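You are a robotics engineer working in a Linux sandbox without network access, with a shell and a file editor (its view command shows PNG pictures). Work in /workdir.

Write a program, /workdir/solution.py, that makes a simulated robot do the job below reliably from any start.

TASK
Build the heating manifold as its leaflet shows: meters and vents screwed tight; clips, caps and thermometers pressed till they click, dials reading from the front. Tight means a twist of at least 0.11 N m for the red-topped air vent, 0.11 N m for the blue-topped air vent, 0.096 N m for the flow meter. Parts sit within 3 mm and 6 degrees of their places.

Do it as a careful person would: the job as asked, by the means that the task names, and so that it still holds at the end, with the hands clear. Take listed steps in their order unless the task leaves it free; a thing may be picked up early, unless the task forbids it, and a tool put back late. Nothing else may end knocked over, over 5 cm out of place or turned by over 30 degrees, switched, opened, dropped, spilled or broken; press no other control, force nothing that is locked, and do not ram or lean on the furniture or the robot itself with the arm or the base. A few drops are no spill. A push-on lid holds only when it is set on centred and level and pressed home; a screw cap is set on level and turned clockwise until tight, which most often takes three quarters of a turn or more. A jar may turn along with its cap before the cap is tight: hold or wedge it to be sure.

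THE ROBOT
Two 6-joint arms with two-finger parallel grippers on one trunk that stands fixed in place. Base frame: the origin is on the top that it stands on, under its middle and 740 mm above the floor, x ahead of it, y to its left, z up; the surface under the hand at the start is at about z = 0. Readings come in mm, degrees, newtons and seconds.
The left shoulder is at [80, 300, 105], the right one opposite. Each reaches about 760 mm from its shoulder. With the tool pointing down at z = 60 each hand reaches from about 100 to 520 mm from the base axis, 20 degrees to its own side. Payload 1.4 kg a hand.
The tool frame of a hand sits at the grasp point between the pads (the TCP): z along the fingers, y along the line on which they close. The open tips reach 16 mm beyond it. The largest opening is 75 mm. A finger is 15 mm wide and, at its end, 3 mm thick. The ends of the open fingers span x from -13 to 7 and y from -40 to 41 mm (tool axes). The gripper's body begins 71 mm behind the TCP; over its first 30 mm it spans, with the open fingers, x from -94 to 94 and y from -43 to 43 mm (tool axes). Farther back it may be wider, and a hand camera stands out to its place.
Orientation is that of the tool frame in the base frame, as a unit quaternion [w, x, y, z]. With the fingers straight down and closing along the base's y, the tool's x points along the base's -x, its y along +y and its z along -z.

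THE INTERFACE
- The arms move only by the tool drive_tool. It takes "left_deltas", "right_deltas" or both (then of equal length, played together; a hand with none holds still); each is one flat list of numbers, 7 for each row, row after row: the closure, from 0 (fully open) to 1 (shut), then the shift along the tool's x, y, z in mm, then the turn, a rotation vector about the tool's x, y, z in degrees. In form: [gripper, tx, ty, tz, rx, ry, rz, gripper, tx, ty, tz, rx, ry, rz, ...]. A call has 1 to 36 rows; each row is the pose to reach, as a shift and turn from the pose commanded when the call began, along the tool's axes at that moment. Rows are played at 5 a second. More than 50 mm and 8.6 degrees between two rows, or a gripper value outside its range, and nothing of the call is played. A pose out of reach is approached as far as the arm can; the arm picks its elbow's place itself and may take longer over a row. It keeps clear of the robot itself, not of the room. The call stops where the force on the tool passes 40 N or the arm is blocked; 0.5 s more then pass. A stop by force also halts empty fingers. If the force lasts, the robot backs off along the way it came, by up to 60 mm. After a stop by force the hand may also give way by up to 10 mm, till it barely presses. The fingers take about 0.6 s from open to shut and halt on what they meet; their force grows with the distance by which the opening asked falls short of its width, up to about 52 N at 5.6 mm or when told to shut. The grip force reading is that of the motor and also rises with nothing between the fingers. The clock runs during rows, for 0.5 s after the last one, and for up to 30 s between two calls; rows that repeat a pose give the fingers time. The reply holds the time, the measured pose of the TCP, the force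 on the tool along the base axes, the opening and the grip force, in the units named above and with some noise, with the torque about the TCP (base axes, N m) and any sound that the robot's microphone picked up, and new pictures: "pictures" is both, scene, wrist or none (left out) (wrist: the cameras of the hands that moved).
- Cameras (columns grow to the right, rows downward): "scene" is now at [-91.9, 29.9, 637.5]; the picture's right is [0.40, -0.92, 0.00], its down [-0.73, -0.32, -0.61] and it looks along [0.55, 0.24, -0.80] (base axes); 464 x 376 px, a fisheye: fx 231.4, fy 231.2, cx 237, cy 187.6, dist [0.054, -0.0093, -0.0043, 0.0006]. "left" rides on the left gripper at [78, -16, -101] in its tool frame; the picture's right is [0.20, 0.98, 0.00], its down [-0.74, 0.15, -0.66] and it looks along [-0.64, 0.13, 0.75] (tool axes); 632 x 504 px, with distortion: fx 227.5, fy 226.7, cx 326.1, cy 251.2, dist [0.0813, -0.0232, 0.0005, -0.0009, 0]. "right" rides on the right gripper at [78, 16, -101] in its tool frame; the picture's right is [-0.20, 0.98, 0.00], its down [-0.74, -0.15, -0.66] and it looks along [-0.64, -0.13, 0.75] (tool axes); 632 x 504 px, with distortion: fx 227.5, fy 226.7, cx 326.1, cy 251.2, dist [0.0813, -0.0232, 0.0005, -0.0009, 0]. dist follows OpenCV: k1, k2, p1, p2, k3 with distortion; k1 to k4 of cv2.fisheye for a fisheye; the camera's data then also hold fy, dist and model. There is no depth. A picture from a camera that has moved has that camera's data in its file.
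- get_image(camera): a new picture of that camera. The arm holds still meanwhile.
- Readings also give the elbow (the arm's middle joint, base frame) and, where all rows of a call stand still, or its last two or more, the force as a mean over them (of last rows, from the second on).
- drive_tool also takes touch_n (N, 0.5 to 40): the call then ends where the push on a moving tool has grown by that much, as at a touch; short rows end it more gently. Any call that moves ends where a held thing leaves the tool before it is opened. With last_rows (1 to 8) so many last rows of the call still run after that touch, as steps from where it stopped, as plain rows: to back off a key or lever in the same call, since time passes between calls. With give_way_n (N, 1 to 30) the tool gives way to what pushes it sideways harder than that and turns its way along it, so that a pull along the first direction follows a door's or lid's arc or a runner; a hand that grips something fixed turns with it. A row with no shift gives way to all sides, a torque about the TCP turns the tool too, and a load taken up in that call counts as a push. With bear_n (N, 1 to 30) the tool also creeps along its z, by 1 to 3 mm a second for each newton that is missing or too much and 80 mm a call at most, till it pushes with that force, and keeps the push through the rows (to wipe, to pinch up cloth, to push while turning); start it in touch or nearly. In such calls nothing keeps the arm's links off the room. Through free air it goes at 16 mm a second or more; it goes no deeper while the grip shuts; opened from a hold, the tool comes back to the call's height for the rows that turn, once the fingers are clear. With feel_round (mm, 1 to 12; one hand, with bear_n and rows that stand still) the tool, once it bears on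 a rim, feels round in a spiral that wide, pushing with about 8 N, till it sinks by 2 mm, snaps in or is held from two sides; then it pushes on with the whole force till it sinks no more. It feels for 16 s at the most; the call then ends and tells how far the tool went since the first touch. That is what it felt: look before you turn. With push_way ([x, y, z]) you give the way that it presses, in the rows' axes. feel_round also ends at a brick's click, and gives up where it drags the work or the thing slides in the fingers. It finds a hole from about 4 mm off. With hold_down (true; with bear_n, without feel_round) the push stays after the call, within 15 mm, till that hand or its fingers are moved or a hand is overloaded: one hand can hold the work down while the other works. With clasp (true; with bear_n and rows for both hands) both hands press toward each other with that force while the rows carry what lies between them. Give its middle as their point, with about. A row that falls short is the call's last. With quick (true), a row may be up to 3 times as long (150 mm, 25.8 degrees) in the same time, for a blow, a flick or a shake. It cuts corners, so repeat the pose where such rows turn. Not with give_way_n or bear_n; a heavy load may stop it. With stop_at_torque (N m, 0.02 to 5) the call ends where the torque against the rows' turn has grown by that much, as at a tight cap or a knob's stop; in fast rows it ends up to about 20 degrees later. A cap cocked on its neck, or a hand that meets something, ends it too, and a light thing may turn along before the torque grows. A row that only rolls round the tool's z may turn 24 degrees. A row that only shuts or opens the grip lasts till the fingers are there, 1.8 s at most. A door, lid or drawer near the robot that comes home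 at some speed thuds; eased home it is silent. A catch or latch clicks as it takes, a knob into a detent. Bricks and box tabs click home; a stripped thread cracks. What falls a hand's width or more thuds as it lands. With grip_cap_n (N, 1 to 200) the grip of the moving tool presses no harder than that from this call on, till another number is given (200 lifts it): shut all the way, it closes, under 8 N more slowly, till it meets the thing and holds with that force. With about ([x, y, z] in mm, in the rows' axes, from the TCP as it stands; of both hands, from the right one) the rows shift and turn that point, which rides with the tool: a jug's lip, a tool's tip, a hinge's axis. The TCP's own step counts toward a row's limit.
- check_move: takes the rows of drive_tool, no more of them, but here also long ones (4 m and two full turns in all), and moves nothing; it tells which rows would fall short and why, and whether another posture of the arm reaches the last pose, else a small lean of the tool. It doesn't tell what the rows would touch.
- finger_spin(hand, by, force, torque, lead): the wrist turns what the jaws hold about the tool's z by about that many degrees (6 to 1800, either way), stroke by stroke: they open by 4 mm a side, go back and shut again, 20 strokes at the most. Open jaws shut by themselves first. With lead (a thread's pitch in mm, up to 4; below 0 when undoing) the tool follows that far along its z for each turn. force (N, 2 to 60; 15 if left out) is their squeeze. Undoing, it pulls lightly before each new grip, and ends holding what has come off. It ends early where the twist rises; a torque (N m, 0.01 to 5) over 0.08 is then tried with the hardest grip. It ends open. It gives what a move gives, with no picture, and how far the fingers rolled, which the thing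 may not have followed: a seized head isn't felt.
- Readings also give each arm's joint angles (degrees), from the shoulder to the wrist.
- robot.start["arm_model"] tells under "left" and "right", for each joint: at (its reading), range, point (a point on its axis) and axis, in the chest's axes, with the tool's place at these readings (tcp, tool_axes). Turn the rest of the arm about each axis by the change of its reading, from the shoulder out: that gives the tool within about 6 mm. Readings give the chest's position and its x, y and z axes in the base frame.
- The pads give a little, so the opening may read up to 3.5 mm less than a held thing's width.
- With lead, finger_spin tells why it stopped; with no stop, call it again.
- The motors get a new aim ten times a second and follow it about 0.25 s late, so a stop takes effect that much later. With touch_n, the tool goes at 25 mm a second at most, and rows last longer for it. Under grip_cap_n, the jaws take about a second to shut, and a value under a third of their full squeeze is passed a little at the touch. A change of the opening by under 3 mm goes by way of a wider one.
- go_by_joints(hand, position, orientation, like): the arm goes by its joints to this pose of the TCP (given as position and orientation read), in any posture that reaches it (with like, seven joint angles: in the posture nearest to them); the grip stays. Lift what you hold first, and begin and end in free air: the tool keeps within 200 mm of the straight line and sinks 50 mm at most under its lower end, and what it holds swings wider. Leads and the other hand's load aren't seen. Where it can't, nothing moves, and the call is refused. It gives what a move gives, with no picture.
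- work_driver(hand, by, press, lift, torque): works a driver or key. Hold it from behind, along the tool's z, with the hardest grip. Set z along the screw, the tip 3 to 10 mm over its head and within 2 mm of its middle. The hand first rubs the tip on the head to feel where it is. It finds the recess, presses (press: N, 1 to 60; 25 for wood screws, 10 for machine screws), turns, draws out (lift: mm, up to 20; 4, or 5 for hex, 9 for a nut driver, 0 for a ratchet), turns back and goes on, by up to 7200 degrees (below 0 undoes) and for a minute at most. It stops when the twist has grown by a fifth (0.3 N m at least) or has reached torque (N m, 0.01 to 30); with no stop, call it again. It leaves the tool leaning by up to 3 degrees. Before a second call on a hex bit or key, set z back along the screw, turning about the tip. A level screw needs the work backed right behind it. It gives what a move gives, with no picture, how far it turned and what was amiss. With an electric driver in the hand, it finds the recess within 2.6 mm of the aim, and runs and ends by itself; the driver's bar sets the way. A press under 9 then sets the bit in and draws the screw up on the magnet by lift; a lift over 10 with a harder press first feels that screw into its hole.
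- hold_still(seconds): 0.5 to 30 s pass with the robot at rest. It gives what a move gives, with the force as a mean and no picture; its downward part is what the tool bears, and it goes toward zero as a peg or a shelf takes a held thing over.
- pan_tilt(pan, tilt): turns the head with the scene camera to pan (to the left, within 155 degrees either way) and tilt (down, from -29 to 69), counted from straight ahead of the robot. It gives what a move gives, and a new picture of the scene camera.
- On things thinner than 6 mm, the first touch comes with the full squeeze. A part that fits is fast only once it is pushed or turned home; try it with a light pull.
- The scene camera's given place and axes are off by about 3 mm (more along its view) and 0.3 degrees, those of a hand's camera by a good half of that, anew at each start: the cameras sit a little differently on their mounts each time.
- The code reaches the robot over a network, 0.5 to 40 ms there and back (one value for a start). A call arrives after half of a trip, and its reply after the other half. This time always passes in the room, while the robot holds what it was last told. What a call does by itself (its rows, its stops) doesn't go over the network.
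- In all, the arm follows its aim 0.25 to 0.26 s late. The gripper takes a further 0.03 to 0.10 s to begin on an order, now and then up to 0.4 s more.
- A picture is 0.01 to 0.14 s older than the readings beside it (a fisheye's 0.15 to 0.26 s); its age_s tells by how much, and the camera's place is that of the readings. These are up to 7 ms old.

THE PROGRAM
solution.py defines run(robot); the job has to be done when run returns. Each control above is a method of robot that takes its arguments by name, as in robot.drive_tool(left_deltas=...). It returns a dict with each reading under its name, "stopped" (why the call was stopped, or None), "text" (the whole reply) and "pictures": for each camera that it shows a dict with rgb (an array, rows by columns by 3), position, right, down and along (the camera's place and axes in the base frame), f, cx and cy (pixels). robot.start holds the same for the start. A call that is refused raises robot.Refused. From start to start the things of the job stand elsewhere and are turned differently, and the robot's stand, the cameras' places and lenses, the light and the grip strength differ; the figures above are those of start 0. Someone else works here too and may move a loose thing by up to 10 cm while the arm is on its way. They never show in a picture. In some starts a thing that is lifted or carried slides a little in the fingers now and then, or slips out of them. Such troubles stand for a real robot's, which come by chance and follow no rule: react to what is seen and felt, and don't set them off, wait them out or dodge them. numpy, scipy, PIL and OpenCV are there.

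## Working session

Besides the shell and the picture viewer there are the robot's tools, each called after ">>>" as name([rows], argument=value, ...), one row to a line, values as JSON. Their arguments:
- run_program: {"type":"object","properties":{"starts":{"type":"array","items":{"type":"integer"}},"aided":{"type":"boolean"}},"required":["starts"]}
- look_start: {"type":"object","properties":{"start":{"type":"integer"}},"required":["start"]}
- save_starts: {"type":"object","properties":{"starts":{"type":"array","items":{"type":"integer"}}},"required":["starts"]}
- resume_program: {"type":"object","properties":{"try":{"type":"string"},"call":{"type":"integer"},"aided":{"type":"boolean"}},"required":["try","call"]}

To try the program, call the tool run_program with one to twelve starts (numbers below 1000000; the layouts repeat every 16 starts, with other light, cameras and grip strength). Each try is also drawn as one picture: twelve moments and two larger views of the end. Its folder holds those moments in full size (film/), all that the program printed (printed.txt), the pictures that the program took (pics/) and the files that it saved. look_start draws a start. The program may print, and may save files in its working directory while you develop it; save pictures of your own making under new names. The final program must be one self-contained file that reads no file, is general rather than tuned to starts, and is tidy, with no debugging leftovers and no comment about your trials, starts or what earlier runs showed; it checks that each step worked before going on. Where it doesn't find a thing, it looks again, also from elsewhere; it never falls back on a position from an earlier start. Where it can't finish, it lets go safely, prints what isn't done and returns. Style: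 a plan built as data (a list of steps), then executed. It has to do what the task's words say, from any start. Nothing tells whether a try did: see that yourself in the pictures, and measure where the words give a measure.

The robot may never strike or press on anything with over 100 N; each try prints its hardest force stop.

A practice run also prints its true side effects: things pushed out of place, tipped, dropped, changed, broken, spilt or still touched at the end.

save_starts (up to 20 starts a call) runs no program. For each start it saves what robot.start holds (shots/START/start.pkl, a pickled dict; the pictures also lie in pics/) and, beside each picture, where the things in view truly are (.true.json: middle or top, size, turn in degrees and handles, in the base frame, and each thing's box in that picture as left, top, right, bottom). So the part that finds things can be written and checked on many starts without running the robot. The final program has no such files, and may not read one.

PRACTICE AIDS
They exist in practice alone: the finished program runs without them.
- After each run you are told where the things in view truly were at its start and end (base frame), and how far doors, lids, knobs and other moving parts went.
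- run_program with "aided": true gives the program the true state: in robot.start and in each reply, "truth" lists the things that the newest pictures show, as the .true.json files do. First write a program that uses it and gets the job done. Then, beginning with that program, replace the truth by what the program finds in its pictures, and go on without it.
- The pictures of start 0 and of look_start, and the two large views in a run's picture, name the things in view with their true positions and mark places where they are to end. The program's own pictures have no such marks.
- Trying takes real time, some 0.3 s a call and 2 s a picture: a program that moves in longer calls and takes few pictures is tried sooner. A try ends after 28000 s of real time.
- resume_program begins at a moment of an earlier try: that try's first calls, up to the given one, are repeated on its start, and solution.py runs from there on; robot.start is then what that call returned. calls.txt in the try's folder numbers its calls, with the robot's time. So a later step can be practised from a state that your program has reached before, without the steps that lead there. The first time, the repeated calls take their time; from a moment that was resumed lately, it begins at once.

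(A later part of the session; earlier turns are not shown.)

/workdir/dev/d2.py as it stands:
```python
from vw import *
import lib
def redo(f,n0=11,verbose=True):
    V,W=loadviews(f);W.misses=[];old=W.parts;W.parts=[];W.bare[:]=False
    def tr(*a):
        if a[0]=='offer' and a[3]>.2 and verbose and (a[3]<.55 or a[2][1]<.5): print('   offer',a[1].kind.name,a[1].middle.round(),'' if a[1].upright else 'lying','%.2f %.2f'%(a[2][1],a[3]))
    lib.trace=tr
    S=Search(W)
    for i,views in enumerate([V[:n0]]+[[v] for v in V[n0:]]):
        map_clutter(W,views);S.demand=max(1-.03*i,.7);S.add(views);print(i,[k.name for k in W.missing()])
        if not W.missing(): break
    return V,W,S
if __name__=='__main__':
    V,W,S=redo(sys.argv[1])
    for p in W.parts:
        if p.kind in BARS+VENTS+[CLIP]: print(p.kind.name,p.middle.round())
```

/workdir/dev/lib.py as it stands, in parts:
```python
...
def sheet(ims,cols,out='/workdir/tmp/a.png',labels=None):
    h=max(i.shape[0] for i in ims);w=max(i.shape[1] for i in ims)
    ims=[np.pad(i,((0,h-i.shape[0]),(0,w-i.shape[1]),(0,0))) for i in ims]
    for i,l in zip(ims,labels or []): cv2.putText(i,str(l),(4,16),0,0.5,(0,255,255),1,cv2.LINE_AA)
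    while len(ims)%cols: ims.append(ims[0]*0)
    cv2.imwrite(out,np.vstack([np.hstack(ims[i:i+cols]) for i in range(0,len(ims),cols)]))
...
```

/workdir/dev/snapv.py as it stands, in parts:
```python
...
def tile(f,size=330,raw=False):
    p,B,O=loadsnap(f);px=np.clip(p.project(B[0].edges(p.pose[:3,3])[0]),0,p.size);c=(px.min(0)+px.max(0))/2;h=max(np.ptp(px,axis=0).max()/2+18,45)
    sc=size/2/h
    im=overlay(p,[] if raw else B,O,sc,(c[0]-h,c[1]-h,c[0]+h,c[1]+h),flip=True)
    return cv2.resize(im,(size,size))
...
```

```bash
cd /workdir; cat dev/snapv.py dev/pl.py dev/vw.py dev/d5.py; ls runs/026_start128/snaps | awk -F_ '$1>=50 && $1<76 || $1>405 && $1<486' | tr '\n' ' '; cat src/30_models.py | sed -n 1,93p
```

```text
from lib import *
os.chdir('/workdir/tmp');exec(open('/workdir/dev/dbg.py').read());os.chdir('/workdir')
def loadsnap(f):
    p,B,O=undump(f);p.smooth=cv2.GaussianBlur(p.rgb.astype(np.float32),(0,0),0.6)
    return p,[Body(*b) for b in B],[Body(*b) for b in O]
def tile(f,size=330,raw=False):
    p,B,O=loadsnap(f);px=np.clip(p.project(B[0].edges(p.pose[:3,3])[0]),0,p.size);c=(px.min(0)+px.max(0))/2;h=max(np.ptp(px,axis=0).max()/2+18,45)
    sc=size/2/h
    im=overlay(p,[] if raw else B,O,sc,(c[0]-h,c[1]-h,c[0]+h,c[1]+h),flip=True)
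    return cv2.resize(im,(size,size))
if __name__=='__main__':
    fs=[f for a in sys.argv[1:] for f in sorted(glob.glob(a))]
    sheet([tile(f) for f in fs],4,labels=[os.path.basename(f)[:-4] for f in fs])
from snapv import *
import lib
lib.trace=lambda *a:None
def state(d,n=None):
    fs=sorted(glob.glob('/workdir/runs/%s/state_*.gz'%d),key=lambda f:int(f.split('_')[-1].split('.')[0]))
    return undump(fs[-1] if n is None else [f for f in fs if int(f.split('_')[-1].split('.')[0])<=n][-1])
def why(arm,room,kind,frame,rise,grips=None):
    for g in (grips or kind.grips):
        fr=frame@kind.turns@g.frame
        st=np.stack([fr,raised(fr,rise/2),raised(fr,rise),withdrawn(arm,fr,rise)],1)
        ang,sp=arm.model.reach(st);m=hand_margins(arm,room,st,g.width+PLAY).min(1);ok=sp.min(1)
        i=np.argmax(np.minimum(ok,3)*100+np.minimum(m,[1,2,6]).sum(1))
        if ok[i]>-3: print(arm.side,g.point,g.tilt,'spare',sp[i].round(),'margins',m[i].round())
def roommap(W,out='/workdir/tmp/a.png'):
    h=W.heights();im=cv2.applyColorMap(np.uint8(np.clip(h*2,0,255)),cv2.COLORMAP_TURBO)[::-1,::-1][60:480].copy();cv2.imwrite(out,im)
from snapv import *
def loadviews(f):
    out,W=undump(f);V=[]
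    for p,R in out:
        p.smooth=cv2.GaussianBlur(p.rgb.astype(np.float32),(0,0),0.6);V.append(View(p,[Body(*b) for b in R]))
    return V,W
if __name__=='__main__':
    out,W=undump(sys.argv[1]);idx=[int(a) for a in sys.argv[2:]];ims=[]
    for i in idx:
        p,R=out[i];p.smooth=cv2.GaussianBlur(p.rgb.astype(np.float32),(0,0),0.6)
        ims.append(overlay(p,W.parts,W.things[:3]+[Body(*b) for b in R],1,flip=not p.fisheye))
    sheet(ims,2,labels=idx)
from d2 import *
def check(f,n0=None):
    V,W=loadviews(f);s=int(f.split('start')[1].split('/')[0])
    n0=n0 or [i for i,v in enumerate(V) if v.picture.fisheye][-1]+1
    t=time.time();V,W,S=redo(f,n0,False)
    U=survey_truth(s);m=np.array([t['centre'] for t in U if t['name']=='flow meter'])
    G=W.plate.pose@inv(level_pose(m[0,0]-65,m[:,1].max()+217,0,0));bad=[]
    for p in W.parts:
        if p.kind in DIALS or p.kind in BARS: continue
        u=min(U,key=lambda t:norm(apply(G,t['centre'])-p.middle));d=norm(apply(G,u['centre'])-p.middle)
        nm=u['name'].replace('-topped air','').replace('bar clip','clip')
        if d>6 or nm!=p.kind.name or bool(u.get('tilt'))==p.upright: bad.append((p.kind.name,p.middle.round(),p.upright,nm,round(d)))
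    print(f.split('/')[-3],'%.0fs'%(time.time()-t),bad,flush=True)
if __name__=='__main__':
    for f in sys.argv[1:]: check(f)
0050_confirm.pkl 0053_spot.pkl 0055_spot.pkl 0067_spot.pkl 0070_spot.pkl 0408_confirm.pkl 0411_spot.pkl 0422_spot.pkl 0426_spot.pkl 0428_spot.pkl 0432_gauge.pkl 0435_gauge.pkl 0444_spot.pkl 0461_spot.pkl 0467_spot.pkl 0469_spot.pkl 0474_gauge.pkl 0483_confirm.pkl 0485_confirm.pkl 

# ---------------------------------------------------------------------------
# The kit and the hand, as shapes with their origin at the foot
# ---------------------------------------------------------------------------

PLATE_SIZE, PLATE_TOP, TRAY_TOP, DIAL_TOP = (190, 290), 7.8, 17.0, 33.0


def plate_shape():
    solids = [box((-95, 95), (-145, 145), (0, 7.8), SLATE, 5.1), box((-92.6, -79.4), (-55, 55), (7.8, 8), WHITE)]
    for y in (-85, 85):
        solids.append(box((-77.6, 77.6), (y - 13.8, y + 13.8), (7.8, 19.5), STEEL, 3.5))
    for x, colour in ((48, RED), (-48, BLUE)):
        solids.append(box((x - 12, x + 12), (108, 138), (7.8, 8), colour))
        for side in (-1, 1):
            solids.append(Lathe([(17.3, 7.8, WHITE), (17.3, 22.5, WHITE), (14, 20.5, WHITE), (14, 7.8, WHITE)],
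                                (x, side * 50, 0)))
            solids.append(box((x - 16.6, x + 16.6), (side * 76.3, side * 93.7), (19.5, 30), BLACK))
            solids += [box((x + a * 16.8, x + a * 25.1), (side * 85 + b * 11.7, side * 85 + b * 13.8),
                           (19.5, 29.4), STEEL, 2) for a in (-1, 1) for b in (-1, 1)]
    return solids


def tray_shape(length, width, holes):
    xs, ys = (-length / 2, length / 2), (-width / 2, width / 2)
    solids = [box(xs, ys, (TRAY_TOP - 0.1, TRAY_TOP), WOOD, 6.1), box(xs, ys, (0, TRAY_TOP - 0.1), BARK, 6.1)]
    return solids + [Lathe([(r, TRAY_TOP + 0.05, BARK), (0, TRAY_TOP + 0.05, BARK)], (x, y, 0))
                     for x, y, r in holes]


def tube(outer, inner, low, high, x, floor=51.1):
    return Lathe([(outer, low, BRASS), (outer, high, BRASS), (inner, high, BRASS), (inner, floor, BRASS),
                  (0, floor, BRASS)], (x, 0, 0))


def bar_shape(colour):
    solids = [beam((-104.5, 104.5), 16, 35, 2.5, STEEL), beam((-136.4, -105), 16, 35, 2.5, BRASS),
              beam((105, 136.4), 16, 35, 2.5, BRASS), beam((-139, -136.4), 16, 35, 2.5, colour),
              Lathe([(16.7, 139, colour), (16.7, 147.5, colour), (0, 147.5, colour)], (0, 0, 35), -EX),
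              Lathe([(12.5, 136.4, BRASS), (12.5, 144.7, BRASS), (0, 144.7, BRASS)], (0, 0, 35), EX),
              box((-55, 55), (-16.2, -15), (28, 42), colour), tube(8.6, 6, 51, 74, -121), tube(10.3, 7.3, 51, 61, 121)]
    for x in (-50, 0, 50):
        solids.append(Lathe([(0, 0, BRASS), (11, 0, BRASS), (11, 19, BRASS)], (x, 0, 0)))
        if colour == RED:
            solids.append(tube(12, 8.3, 51, 61, x))
        else:
            solids += [Lathe([(16, 51, BRASS), (16, 57, BRASS), (12.6, 57, BRASS)], (x, 0, 0)), tube(12.6, 9, 57, 66, x)]
    return solids


def clip_shape():
    bridge = [(x, side * y, z) for x in (-9, 9) for side in (-1, 1) for y, z in ((22.4, 44.7), (19.2, 49.8))]
    return [Hull(bridge, BLACK)] + [box((-9, 9), (side * 17.8, side * 22.4), (0, 44.7), BLACK) for side in (-1, 1)]


def vent_shape(colour):
    return [Lathe([(0, 0, BRASS), (5.5, 0, BRASS), (5.5, 8, BRASS), (9.4, 8, BRASS), (9.4, 14.6, BRASS),
                   (13.9, 17.6, BRASS), (13.9, 48, BRASS), (12.3, 49.2, colour), (12.3, 51.7, colour),
                   (4.4, 51.7, colour), (4.4, 58.7, colour), (0, 58.7, colour)])]


def dial_shape(colour):
    return [Lathe([(0, 0, BRASS), (4.5, 0, BRASS), (4.5, 21, colour), (19.9, 21, colour), (19.9, DIAL_TOP, colour),
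                   (17.5, DIAL_TOP, WHITE), (0, DIAL_TOP, WHITE)])]


METER_SHAPE = [Lathe([(0, 0, BRASS), (6.7, 0, BRASS), (6.7, 7.8, BRASS), (9.8, 7.8, BRASS), (9.8, 14.4, RED),
                      (10.8, 14.4, RED), (10.8, 27.5, RED), (6.6, 27.5, WHITE), (6.6, 54.6, WHITE), (5.5, 57.1, WHITE),
                      (0, 57.1, WHITE)])]
INSERT_SHAPE = [Lathe([(0, 0, BRASS), (7.6, 0, BRASS), (7.6, 10.9, BRASS), (9.2, 10.9, BRASS), (9.2, 22.3, BRASS),
                       (4, 22.3, STEEL), (1.7, 23, STEEL), (1.7, 28.4, STEEL), (0, 28.4, STEEL)])]
CAP_SHAPE = [Lathe([(0, 0, BLUE), (16, 0, BLUE), (16, 24.9, BLUE), (13.6, 29.7, BLUE), (0, 29.7, BLUE)])]

# Holes in the trays: x, y and radius.
BAR_HOLES = [(x, y, 12.5) for x in (-50, 0, 50) for y in (0, 80)] + [(x, -78, 5.5) for x in (-50, 50)]
PART_HOLES = [(x, y, 8.4) for x in (-30, 35) for y in (93, 31, -31)] + [(x, -93, 6.5) for x in (35, 102)]
PLATE_SHAPE = plate_shape()
TRAYS = [((300, 230), BAR_HOLES), ((280, 250), PART_HOLES)]

# A finger by its sections: z, the x of its back edge, and the y of its inner and outer face.
FINGER = np.array([(16, -4, 0, 2.8), (-15, -31, 0.3, 8), (-38, -52, 1.6, 16), (-62, -94, 3, 24), (-75, -94, 3, 24)])
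FINGER_FRONT = 6.7


def finger_shape(side):
    corners = [[(x, side * y, z) for x in (back, FINGER_FRONT) for y in (inner, outer)]
               for z, back, inner, outer in FINGER]
    return [Hull(a + b, HAND) for a, b in zip(corners, corners[1:])]


FINGER_SHAPES = {side: finger_shape(side) for side in (-1, 1)}
PALM_SHAPE = [box((-94, 8), (-45, 45), (-105, -70), HAND), Lathe([(32, -200, HAND), (32, -105, HAND)], (-44, 0, 0))]
```

```bash
cd /workdir; export OMP_NUM_THREADS=1; cat > dev/sn2.py <<'E'
from snapv import *
fs=[f for a in sys.argv[1:] for f in sorted(glob.glob(a))]
ims=[];lab=[]
for f in fs:
    ims+=[tile(f,raw=True),tile(f)];lab+=[os.path.basename(f)[:-4]]*2
sheet(ims,4,labels=lab)
E
S=runs/026_start128/snaps; python dev/sn2.py $S/0055* $S/0411* $S/0428* $S/0444* $S/0467* $S/0469*; cat src/40_fit.py
```

```text
# ---------------------------------------------------------------------------
# Fitting shapes to the edges in a picture
# ---------------------------------------------------------------------------

OPPONENT = np.array([[1, 1, 1], [3, -3, 0], [1.7, 1.7, -3.4]]) / 3


class Edges:
    """The visible edge points of some bodies in a picture, with the picture's edges found near them."""

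    def __init__(self, picture, measured, others):
        eye = picture.pose[:3, 3]
        bodies = list(measured) + list(others)
        found = [body.edges(eye) for body in measured]
        points, steps, shown = map(np.concatenate, zip(*found))
        owner = np.concatenate([np.full(len(f[0]), i) for i, f in enumerate(found)])
        pixels = picture.project(points)
        along = (picture.project(points + steps * 0.01) - pixels) * 100
        keep = np.flatnonzero(shown & picture.inside(pixels, 4) & (norm(along) > 0.4))
        reach = norm(points[keep] - eye)
        keep = keep[cast(bodies, eye, unit(points[keep] - eye))[0] > reach - 0.6]
        normals = unit(along[keep])[:, ::-1] * [1, -1]
        sides = np.zeros((2, 0), int)
        if len(keep):
            beside = np.vstack([pixels[keep] - 1.3 * normals, pixels[keep] + 1.3 * normals])
            sides = cast(bodies, eye, picture.rays(beside))[1].reshape(2, -1)
        useful = (sides[0] != sides[1]) | np.isin(sides[0], (BRASS, STEEL))
        keep, self.normals, self.sides = keep[useful], normals[useful], sides[:, useful]
        self.picture, self.index = picture, keep
        self.points, self.pixels, self.owner = points[keep], pixels[keep], owner[keep]
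        self.close = norm(self.points - eye) < 165
        self.weights = np.minimum(norm(along[keep]) / 4, 1) * np.where(self.sides[0] == self.sides[1], 0.5, 1)
        self.slopes = np.stack([((picture.project(self.points + 0.01 * axis) - self.pixels)
                                 * self.normals).sum(1) * 100 for axis in np.eye(3)], 1)

    def jacobian(self, origin):
        """Pixels across each edge for each mm and degree of a motion about the origin."""
        return np.c_[self.slopes, np.cross(self.points - origin, self.slopes) * RAD]

    def search(self, reach, count):
        """Finds the strongest fitting edges within reach pixels across each point."""
        offsets = np.arange(-reach - 2, reach + 3.0)
        line = self.pixels[:, None] + offsets[:, None] * self.normals[:, None]
        along = self.normals[:, None, ::-1] * [1, -1]
        colour = sum(self.picture.colours(line + k * along) for k in (-1, 0, 1)) / 3 @ OPPONENT.T
        change = colour[:, 2:] - colour[:, :-2]
        expected = (COLOURS[self.sides[1]] - COLOURS[self.sides[0]]) @ OPPONENT.T
        shiny = np.isin(self.sides, (BRASS, STEEL)).any(0) & ~np.isin(self.sides, (BLACK, HAND)).any(0)
        expected[:, 0] *= np.where(shiny, 0, 1)
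        size = norm(change)
        agree = (change * unit(expected)[:, None]).sum(-1) / (size + 1e-6)
        agree = np.where(shiny[:, None], np.clip(0.8 + 2 * agree * (norm(expected) > 25)[:, None], 0, 1),
                         np.clip(2.5 * agree - 0.5, 0, 1))
        agree = np.maximum(agree, 0.7 * self.close[:, None])
        contrast = size / (colour[:, 1:-1, 0] + 40)
        strength = agree * contrast ** 2 / (contrast ** 2 + 0.12 ** 2) * self.picture.inside(line[:, 1:-1], 1)
        low, mid, high = size[:, :-2], size[:, 1:-1], size[:, 2:]
        strength = np.where((mid >= low) & (mid > high), strength[:, 1:-1], 0)
        places = offsets[2:-2] + 0.5 * (high - low) / np.maximum(2 * mid - low - high, 1e-6)
        order = np.argsort(-strength, axis=1)[:, :count]
        self.strengths = np.take_along_axis(strength, order, 1)
        self.places = np.where(self.strengths > 0, np.take_along_axis(places, order, 1), 1e3)

    def match(self, shifts, blur):
        """For the points shifted so far: how well each meets an edge, and where that edge lies."""
        near = self.strengths * np.exp(-0.5 * ((self.places - shifts[..., None]) / blur) ** 2)
        total = near.sum(-1)
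        return total, (near * self.places).sum(-1) / (total + 1e-12)

    def score(self, shifts, blur):
        near = self.strengths * np.exp(-0.5 * ((self.places - shifts[..., None]) / blur) ** 2)
        return np.log1p(near.max(-1) / 0.25) @ self.weights

    def normal_equations(self, jacobian, shifts, blur):
        total, places = self.match(shifts, blur)
        weights = self.weights * total / (total + 0.2) / (1.5 * blur) ** 2
        return (jacobian.T * weights) @ jacobian, jacobian.T @ (weights * places)


def best_alignment(edges, jacobian, offset, wide):
    """The step in the unknowns (of unit prior spread, now at offset) that lays the points on the edges."""
    size = len(offset)
    starts = [np.zeros(size)]
    if wide > 2:
        random = np.random.default_rng(0)
        mean, root = -offset, np.eye(size)
        for blur in np.geomspace(max(wide / 3, 1.5), 1.5, 4):
            draws = mean + random.standard_normal((300, size)) @ root.T
            merit = edges.score((draws @ jacobian.T).astype(np.float32), blur) - ((draws + offset) ** 2).sum(1)
            best = draws[np.argsort(-merit)[:24]]
            starts += list(best[:2])
            mean = best[:8].mean(0)
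            root = np.linalg.cholesky(np.cov(best.T).reshape(size, size) + 1e-4 * np.eye(size))
    results = []
    for step in starts:
        for blur in (2.0, 1.6, 1.3, 1.0, 1.0, 0.8, 0.8, 0.7, 0.7)[0 if wide > 1 else 3:]:
            lhs, rhs = edges.normal_equations(jacobian, jacobian @ step, blur)
            step = np.linalg.solve(lhs + np.eye(size), rhs - offset)
        results.append((edges.score(jacobian @ step, 0.9) - ((step + offset) ** 2).sum(), step, lhs))
    return max(results, key=lambda result: result[0])[1:]


def fit(picture, measured, others=(), camera_spread=None, spreads=(), rounds=3):
    """Moves the camera and the first measured bodies so that the bodies' edges meet those of the picture.

    A spread is a 6 x n matrix whose columns are the one-sigma twists that are allowed. Held bodies ride
    with the camera. Returns the unknowns, the information gained on them and each body's edge support.
    """
    camera_spread = np.zeros((6, 0)) if camera_spread is None else camera_spread
    bounds = np.cumsum([0, camera_spread.shape[1]] + [spread.shape[1] for spread in spreads])
    state, gained = np.zeros(bounds[-1]), np.zeros((bounds[-1],) * 2)
    support = np.zeros((len(measured), 2))
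    riders = [body for body in [*measured, *others] if body.held]
    for turn in range(rounds):
        edges = Edges(picture, measured, others)
        if len(edges.points) < 8:
            break
        fixed = np.array([not body.held for body in measured])[edges.owner]
        blocks = [-edges.jacobian(picture.pose[:3, 3]) @ camera_spread * fixed[:, None]]
        blocks += [edges.jacobian(measured[i].pose[:3, 3]) @ spread * (edges.owner == i)[:, None]
                   for i, spread in enumerate(spreads)]
        jacobian = np.hstack(blocks)
        wide = np.percentile(norm(jacobian), 80) if turn == 0 else norm(last_shifts[None])[0]
        edges.search(int(np.clip(2.5 * wide + 3, 4, 45)), 3 if wide < 2 else 7)
        step, gained = best_alignment(edges, jacobian, state, wide if turn == 0 else min(wide, 2))
        state = state + step
        last_shifts = jacobian @ step / np.sqrt(len(jacobian))
        camera = moved(picture.pose, camera_spread @ step[:bounds[1]])
        for i, spread in enumerate(spreads):
            measured[i].pose = moved(measured[i].pose, spread @ step[bounds[i + 1]:bounds[i + 2]])
        for body in riders:
            body.pose = camera @ inv(picture.pose) @ body.pose
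        picture.pose = camera
        met = np.minimum(edges.match(jacobian @ step, 1.0)[0], 1) * edges.weights
        support = np.stack([np.bincount(edges.owner, w, len(measured)) for w in (met, edges.weights)], 1)
        if norm(last_shifts) < 0.5:
            break
    return state, gained, support[:, 0] / (support[:, 1] + 1e-6), support[:, 1]
```

View /workdir/tmp/a.png

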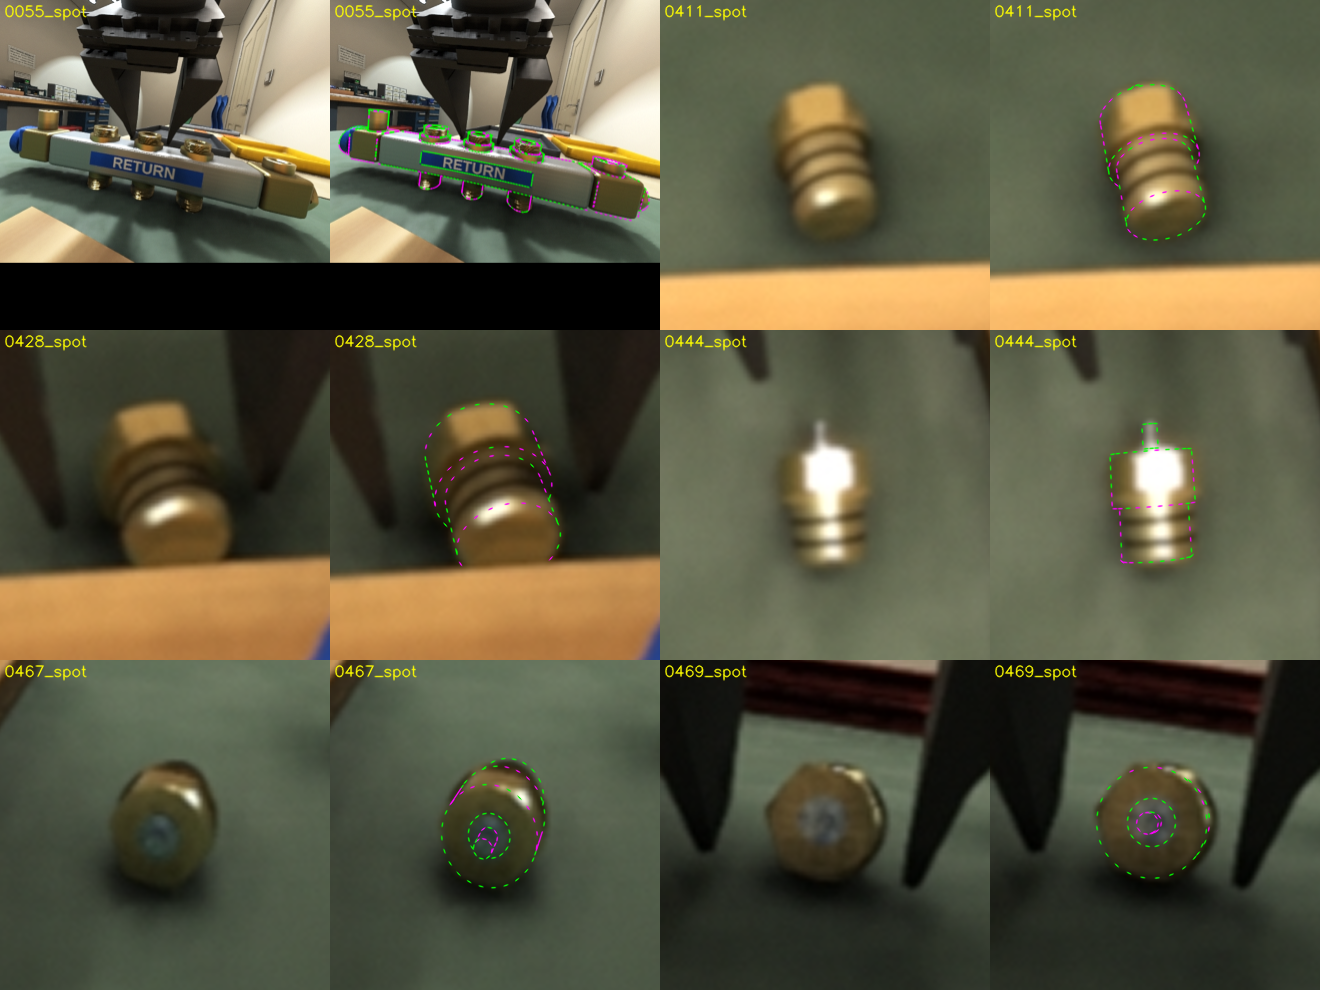

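```bash
cd /workdir; export OMP_NUM_THREADS=1; for f in runs/02[1-6]*/trace.txt; do grep -B1 "TROUBLE.*\(not where\|shifted\)" $f | grep " spot " | sed "s#^#$(dirname $f | cut -c6-) #" ; done | cut -c1-110; echo; grep -h -A6 "== blue bar.* \(45\|52.5\)" runs/02[4-6]*/trace.txt | grep "==\|shut"
```

```text
021_start42 476 spot 0.00 [-0.8 1.1 0.0 0.0 0.0 0.0]
021_start57 40 spot 0.32 [0.8 -0.1 0.0 0.0 0.0 -0.1]
021_start57 575 spot 0.44 [0.4 1.7 0.0 0.0 0.0 -3.4]
022_start28 368 spot 0.00 [0.0 0.0 0.0 0.0 0.0 0.0]
022_start28 375 spot 0.34 [2.8 -5.6 0.0 0.0 0.0 0.0]
022_start29 417 spot 0.01 [-0.9 1.0 0.0 0.0 0.0 0.0]
022_start65 476 spot 0.47 [-1.3 -0.0 0.0 0.0 0.0 2.1]
023_start34 365 spot 0.01 [-0.0 0.2 0.0 0.0 0.0 0.0]
023_start34 619 spot 0.81 [-0.8 0.1 0.0 0.0 0.0 -89.5]
023_start35 96 spot 0.27 [4.4 1.6 0.0 0.0 0.0 0.1]
023_start35 162 spot 0.26 [-3.2 -0.5 0.0 0.0 0.0 0.3]
023_start36 422 spot 0.00 [-0.5 0.1 0.0 0.0 0.0 0.0]
024_start104 59 spot 0.30 [-14.5 -1.6 10.7 -3.2 4.3 0.3]
024_start104 80 spot 0.31 [-12.5 -2.8 10.5 -3.6 4.2 0.2]
025_start108 74 spot 0.18 [-0.9 1.5 0.0 0.0 0.0 -0.3]
025_start108 114 spot 0.16 [4.2 -7.0 -15.2 -2.5 0.8 -2.5]
025_start108 126 spot 0.28 [7.3 2.7 11.5 -1.2 -12.1 4.6]
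025_start108 130 spot 0.32 [7.9 -11.7 12.8 -4.1 -12.1 3.8]
025_start108 156 spot 0.22 [5.9 -2.5 1.4 -0.8 -3.1 1.5]
025_start109 74 spot 0.58 [3.1 -1.3 19.7 15.4 -1.0 -0.1]
025_start110 43 spot 0.36 [-1.6 -2.3 11.9 4.6 9.7 1.3]
026_start128 411 spot 0.45 [0.2 0.1 0.0 0.0 0.0 -1.0]
026_start128 422 spot 0.31 [-0.0 -3.0 0.0 0.0 0.0 0.0]
026_start128 444 spot 0.44 [1.0 3.8 0.0 -0.0 0.0 -6.6]
026_start128 461 spot 0.24 [-3.6 0.3 0.0 0.0 0.0 0.0]
026_start129 413 spot 0.01 [1.6 -0.1 0.0 0.0 0.0 0.0]
026_start129 501 spot 0.47 [-2.3 0.7 0.0 0.0 0.0 2.2]
026_start133 425 spot 0.08 [-1.3 0.6 0.0 0.0 0.0 0.0]
026_start137 548 spot 0.37 [0.5 1.6 0.0 -0.0 0.0 -3.6]
026_start141 639 spot 0.93 [-1.0 1.1 0.0 -0.0 -0.0 -96.0]

81 == blue bar [377.0 450.4 33.5] left 15 68.01 [144.7 515.3 16.5]
86 shut 66.10 [-0.8 -0.5 -1.2 -0.6 0.6 -0.1]
96 == blue bar [117.6 540.4 16.5] left 52.50 61.80 [320.0 580.0 0.0]
101 shut 25.50 [0.6 0.6 -0.3 -0.2 0.1 -0.2]
65 == blue bar [310.5 400.6 30.9] left 45 59.40 [120.0 620.0 0.0]
70 shut 25.90 [1.3 -0.2 0.9 -0.0 0.0 -0.2]
43 == blue bar [332.6 450.0 42.0] left 15.00 3.90 True
48 shut 33.60 [1.4 -0.9 0.4 -0.1 0.0 -0.3]
103 == blue bar [118.0 558.6 16.5] left 52.50 59.31 [320.0 620.0 0.0]
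108 shut 25.40 [-0.4 0.3 -0.7 -0.1 -1.3 -0.5]
107 == blue bar [119.0 582.2 16.5] left 52.50 62.22 [120.0 660.0 0.0]
112 shut 25.60 [-0.6 0.1 0.7 -0.4 -1.0 -0.2]
50 == blue bar [266.5 719.4 37.0] left 45 57.65 [180.0 120.0 0.0]
56 shut 32.50 [-0.5 0.7 1.2 0.3 -0.1 0.0]
```

```bash
cd /workdir; export OMP_NUM_THREADS=1; python dev/sn2.py runs/026_start129/snaps/0501* runs/026_start137/snaps/0548* runs/021_start57/snaps/0575* runs/022_start28/snaps/0375* runs/026_start128/snaps/0422* runs/026_start128/snaps/0461*; cat src/45_view.py
```

```text
# ---------------------------------------------------------------------------
# Telling materials by their colour
# ---------------------------------------------------------------------------

# The shades of each material as a mixture of Gaussians over log brightness, log red/green and log blue/green,
# all relative to the table: weight, mean and the lower triangle of the covariance's root, in hundredths.
SHADES = [
    (TABLE, 95, 0, 0, 0, 19, -1, 2, 1, 0, 3), (TABLE, 5, -45, 2, 0, 24, 0, 3, 0, -1, 3),
    (SLATE, 95, -25, 6, 19, 23, 0, 3, 1, -1, 3), (SLATE, 5, -86, 7, 12, 32, 0, 6, 1, 0, 5),
    (WHITE, 54, 8, 15, 9, 51, -2, 3, 2, -2, 4), (WHITE, 46, 44, 15, 10, 31, -7, 6, 7, -4, 6),
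    (RED, 64, -91, 131, -22, 37, -9, 20, 8, 4, 11), (RED, 36, -22, 121, 3, 27, -12, 18, 3, -2, 3),
    (BLUE, 52, -8, -42, 78, 22, 5, 15, -6, -8, 7), (BLUE, 48, -82, -19, 74, 26, -4, 18, 2, -11, 6),
    (BLACK, 45, -45, 16, 14, 23, -1, 2, 1, -1, 2), (BLACK, 44, -121, 27, -3, 38, -1, 7, 1, -8, 6),
    (BLACK, 11, -147, 45, -35, 27, -2, 8, 0, -12, 10),
    (WOOD, 86, 28, 32, -24, 20, -3, 6, 3, -5, 5), (WOOD, 14, -28, 39, -27, 37, -1, 4, 0, -3, 6),
    (BARK, 54, -98, 36, -29, 26, 0, 6, -1, -4, 5), (BARK, 46, -85, 42, -33, 32, -4, 5, 8, -9, 10),
    (BRASS, 47, -22, 29, -30, 41, -6, 7, 13, -8, 9), (BRASS, 31, -82, 13, -31, 31, 1, 6, -7, 3, 15),
    (BRASS, 22, -61, 54, -59, 27, -4, 6, 4, -3, 10),
    (STEEL, 66, 34, 13, 13, 29, -2, 4, 2, -3, 3), (STEEL, 34, -58, 18, 4, 44, 6, 8, -8, -10, 5)]
SURE = 25


def likelihoods(picture, near):
    """For each material, each pixel's log likelihood in tenths. The table, the greenest near thing, sets the balance."""
    logs = np.log(picture.smooth + 8)
    shade = np.stack([logs.mean(-1), logs[..., 0] - logs[..., 1], logs[..., 2] - logs[..., 1]], -1)
    sample = shade[near] if near.mean() > 0.02 else shade.reshape(-1, 3)
    green = -sample[:, 1] - 0.6 * np.maximum(sample[:, 2], -0.4) - (sample[:, 2] > 0.3)
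    shade -= np.median(sample[green > np.percentile(green, 90) - 0.08], 0)
    density = np.full((len(COLOURS), *shade.shape[:2]), 0.03, np.float32)
    for material, weight, *numbers in SHADES:
        root = np.zeros((3, 3), np.float32)
        root[np.tril_indices(3)] = np.array(numbers[3:]) / 100
        white = (shade - np.float32(numbers[:3]) / 100) @ np.linalg.inv(root).T
        distance = np.minimum(np.einsum("...i,...i", white, white), 60)
        density[material] += np.exp(-distance / 2) * np.float32(weight / 1575 / np.linalg.det(root))
    return np.rint(10 * np.log(density)).astype(np.int8)


class View:
    """A located picture beside a drawing of what is known to be in it."""

    def __init__(self, picture, robot):
        self.picture, self.robot = picture, robot
        hidden = np.uint8(picture.rgb.max(-1) < 4)
        for body in robot:
            u, v = self.covered(body, 2)[0].T
            hidden[v, u] = 1
        self.masked = cv2.dilate(hidden, np.ones((7, 7))) > 0
        self.likes = likelihoods(picture, self.onto((abs(GRID - (350, 0)) < (350, 600)).all(-1)) & ~self.masked)
        self.best = self.likes.max(0)
        self.reset([], np.ones(CELLS, bool))

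    @property
    def eye(self):
        return self.picture.pose[:3, 3]

    def scale(self, point):
        """Pixels for each mm at a point."""
        return self.picture.focal[0] / norm(point - self.eye)

    def covered(self, body, stride=None):
        """The pixels that a body covers, its depth and material there, and the area that each stands for."""
        outline = self.picture.project(apply(body.pose, body.corners()))
        low = np.clip(outline.min(0) - 4, 0, self.picture.size).astype(int)
        high = np.clip(outline.max(0) + 5, 0, self.picture.size).astype(int)
        stride = stride or max(1, int(np.sqrt((high - low).prod() / (300 + 60 * len(body.shape)))))
        pixels = np.mgrid[low[0]:high[0]:stride, low[1]:high[1]:stride].reshape(2, -1).T
        depth, material, _ = cast([body], self.eye, self.picture.rays(pixels) if len(pixels) else np.zeros((0, 3)))
        hit = np.isfinite(depth)
        return pixels[hit], depth[hit], material[hit], stride ** 2

    def shows(self, point):
        """The scale at which a point shows; zero if it is hidden or out of the picture."""
        pixel = self.picture.project(point)
        if not self.picture.inside(pixel, 8) or (point - self.eye) @ self.picture.pose[:3, 2] < 0:
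            return 0
        u, v = pixel.astype(int)
        return self.scale(point) * (not self.masked[v, u] and self.depth[v, u] > norm(point - self.eye) - 25)

    def draw(self, body, stride=1):
        pixels, depth, material, _ = self.covered(body, stride)
        nearer = depth < self.depth[pixels[:, 1], pixels[:, 0]]
        u, v = pixels[nearer].T
        self.depth[v, u], self.expected[v, u] = depth[nearer], self.likes[material[nearer], v, u]
        self.taken[v, u] = ~np.isin(material[nearer], (SLATE, WOOD, BARK))

    def onto(self, cells):
        """Which pixels look onto these cells of the table."""
        rays = self.picture.rays(np.mgrid[2:self.picture.size[0]:4, 2:self.picture.size[1]:4].T)
        ground = self.eye + rays * self.eye[2] / np.maximum(-rays[:, 2:], 1e-3)
        return cells[cells_of(ground)].reshape(self.picture.size[::-1] // 4).repeat(4, 0).repeat(4, 1)

    def reset(self, bodies, field):
        """Draws the known things afresh. Where a pixel looks beyond the field, nothing in it counts as new."""
        self.expected = np.where(self.onto(field), self.likes[TABLE], self.best)
        self.depth, self.taken = np.full(self.best.shape, np.inf, np.float32), np.zeros(self.best.shape, bool)
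        for body in bodies:
            self.draw(body)

    def gains(self, part, shifts=np.zeros((1, 3))):
        """For each shift of a part: how much better it explains the picture, and how much of it would show."""
        pixels, depth, material, area = self.covered(part)
        places = part.middle + shifts
        offsets = np.rint(self.picture.project(places) - self.picture.project(part.middle)).astype(int)
        farther = norm(places - self.eye) - norm(part.middle - self.eye)
        u, v = pixels[:, 0] + offsets[:, :1], pixels[:, 1] + offsets[:, 1:]
        shown = (u >= 0) & (v >= 0) & (u < self.picture.size[0]) & (v < self.picture.size[1])
        u, v = u * shown, v * shown
        shown &= ~self.masked[v, u] & (depth + farther[:, None] < self.depth[v, u] + 3)
        gain = np.clip(self.likes[material, v, u] - self.expected[v, u], -SURE, SURE)
        return np.stack([(gain * shown).sum(1) / SURE, shown.sum(1)]) * area / self.scale(part.middle)

    def odd(self, material, u=slice(None), v=slice(None)):
        """Whether pixels show this material where bare ground was expected."""
        like = self.likes[material, v, u]
        return (like - self.expected[v, u] > 12) & (like > self.best[v, u] - 20) & ~(self.masked | self.taken)[v, u]

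    def patches(self, material):
        """The middles of the odd patches of a material, and their radii in pixels."""
        odd = cv2.medianBlur(np.uint8(self.odd(material)), 3)
        radius = cv2.GaussianBlur(cv2.distanceTransform(odd, cv2.DIST_L2, 3), (0, 0), 1)
        v, u = np.nonzero((radius > 0.9) & (radius == cv2.dilate(radius, np.ones((11, 11)))))
        return np.c_[u, v], radius[v, u]


# The ink on a thermometer's face: radius, angle and weight of the hub, the needle, the numerals and the unit.
DIAL_INK = np.array([(0, 0, 1.5), *[(r, 157.5, 1) for r in (3, 5.5, 8, 10.5, 13)],
                     (9.7, 225, 0.6), (9.7, 90, 1), (9.7, 22.5, 1), (9.7, -45, 1), (10.3, 272, 1.5)])


def dial_spin(picture, dial):
    """By how much a thermometer's face is turned from the pose it is thought to have; zero if it is not legible."""
    face = np.dstack([*(np.mgrid[-80:81, -80:81] / 4), np.full((161, 161), DIAL_TOP)])
    light = np.float32(np.log(picture.colours(picture.project(apply(dial.pose, face))).mean(-1) + 8))
    brush = cv2.getStructuringElement(cv2.MORPH_ELLIPSE, (17, 17))
    ink = cv2.morphologyEx(cv2.GaussianBlur(light, (0, 0), 1.5), cv2.MORPH_BLACKHAT, brush)
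    ink = cv2.GaussianBlur(np.sqrt(ink + 1e-3), (0, 0), 2.5)
    ink -= np.median(ink[30:130, 30:130])
    spins = np.arange(-180, 180, 0.5)
    radius, angle, weight = DIAL_INK.T
    angles = (angle + spins[:, None]) * RAD
    marks = np.dstack([np.cos(angles), np.sin(angles)]) * radius[:, None] * 4 + 80
    scores = np.max([cv2.remap(ink, np.float32(marks + shift)[..., ::-1].copy(), None, cv2.INTER_LINEAR) @ weight
                     for shift in itertools.product(range(-4, 5), repeat=2)], 0)
    spin = spins[scores.argmax()]
    return spin if scores.max() > 1.22 * scores[abs(wrap(spins - spin)) > 20].max() else 0.0
```

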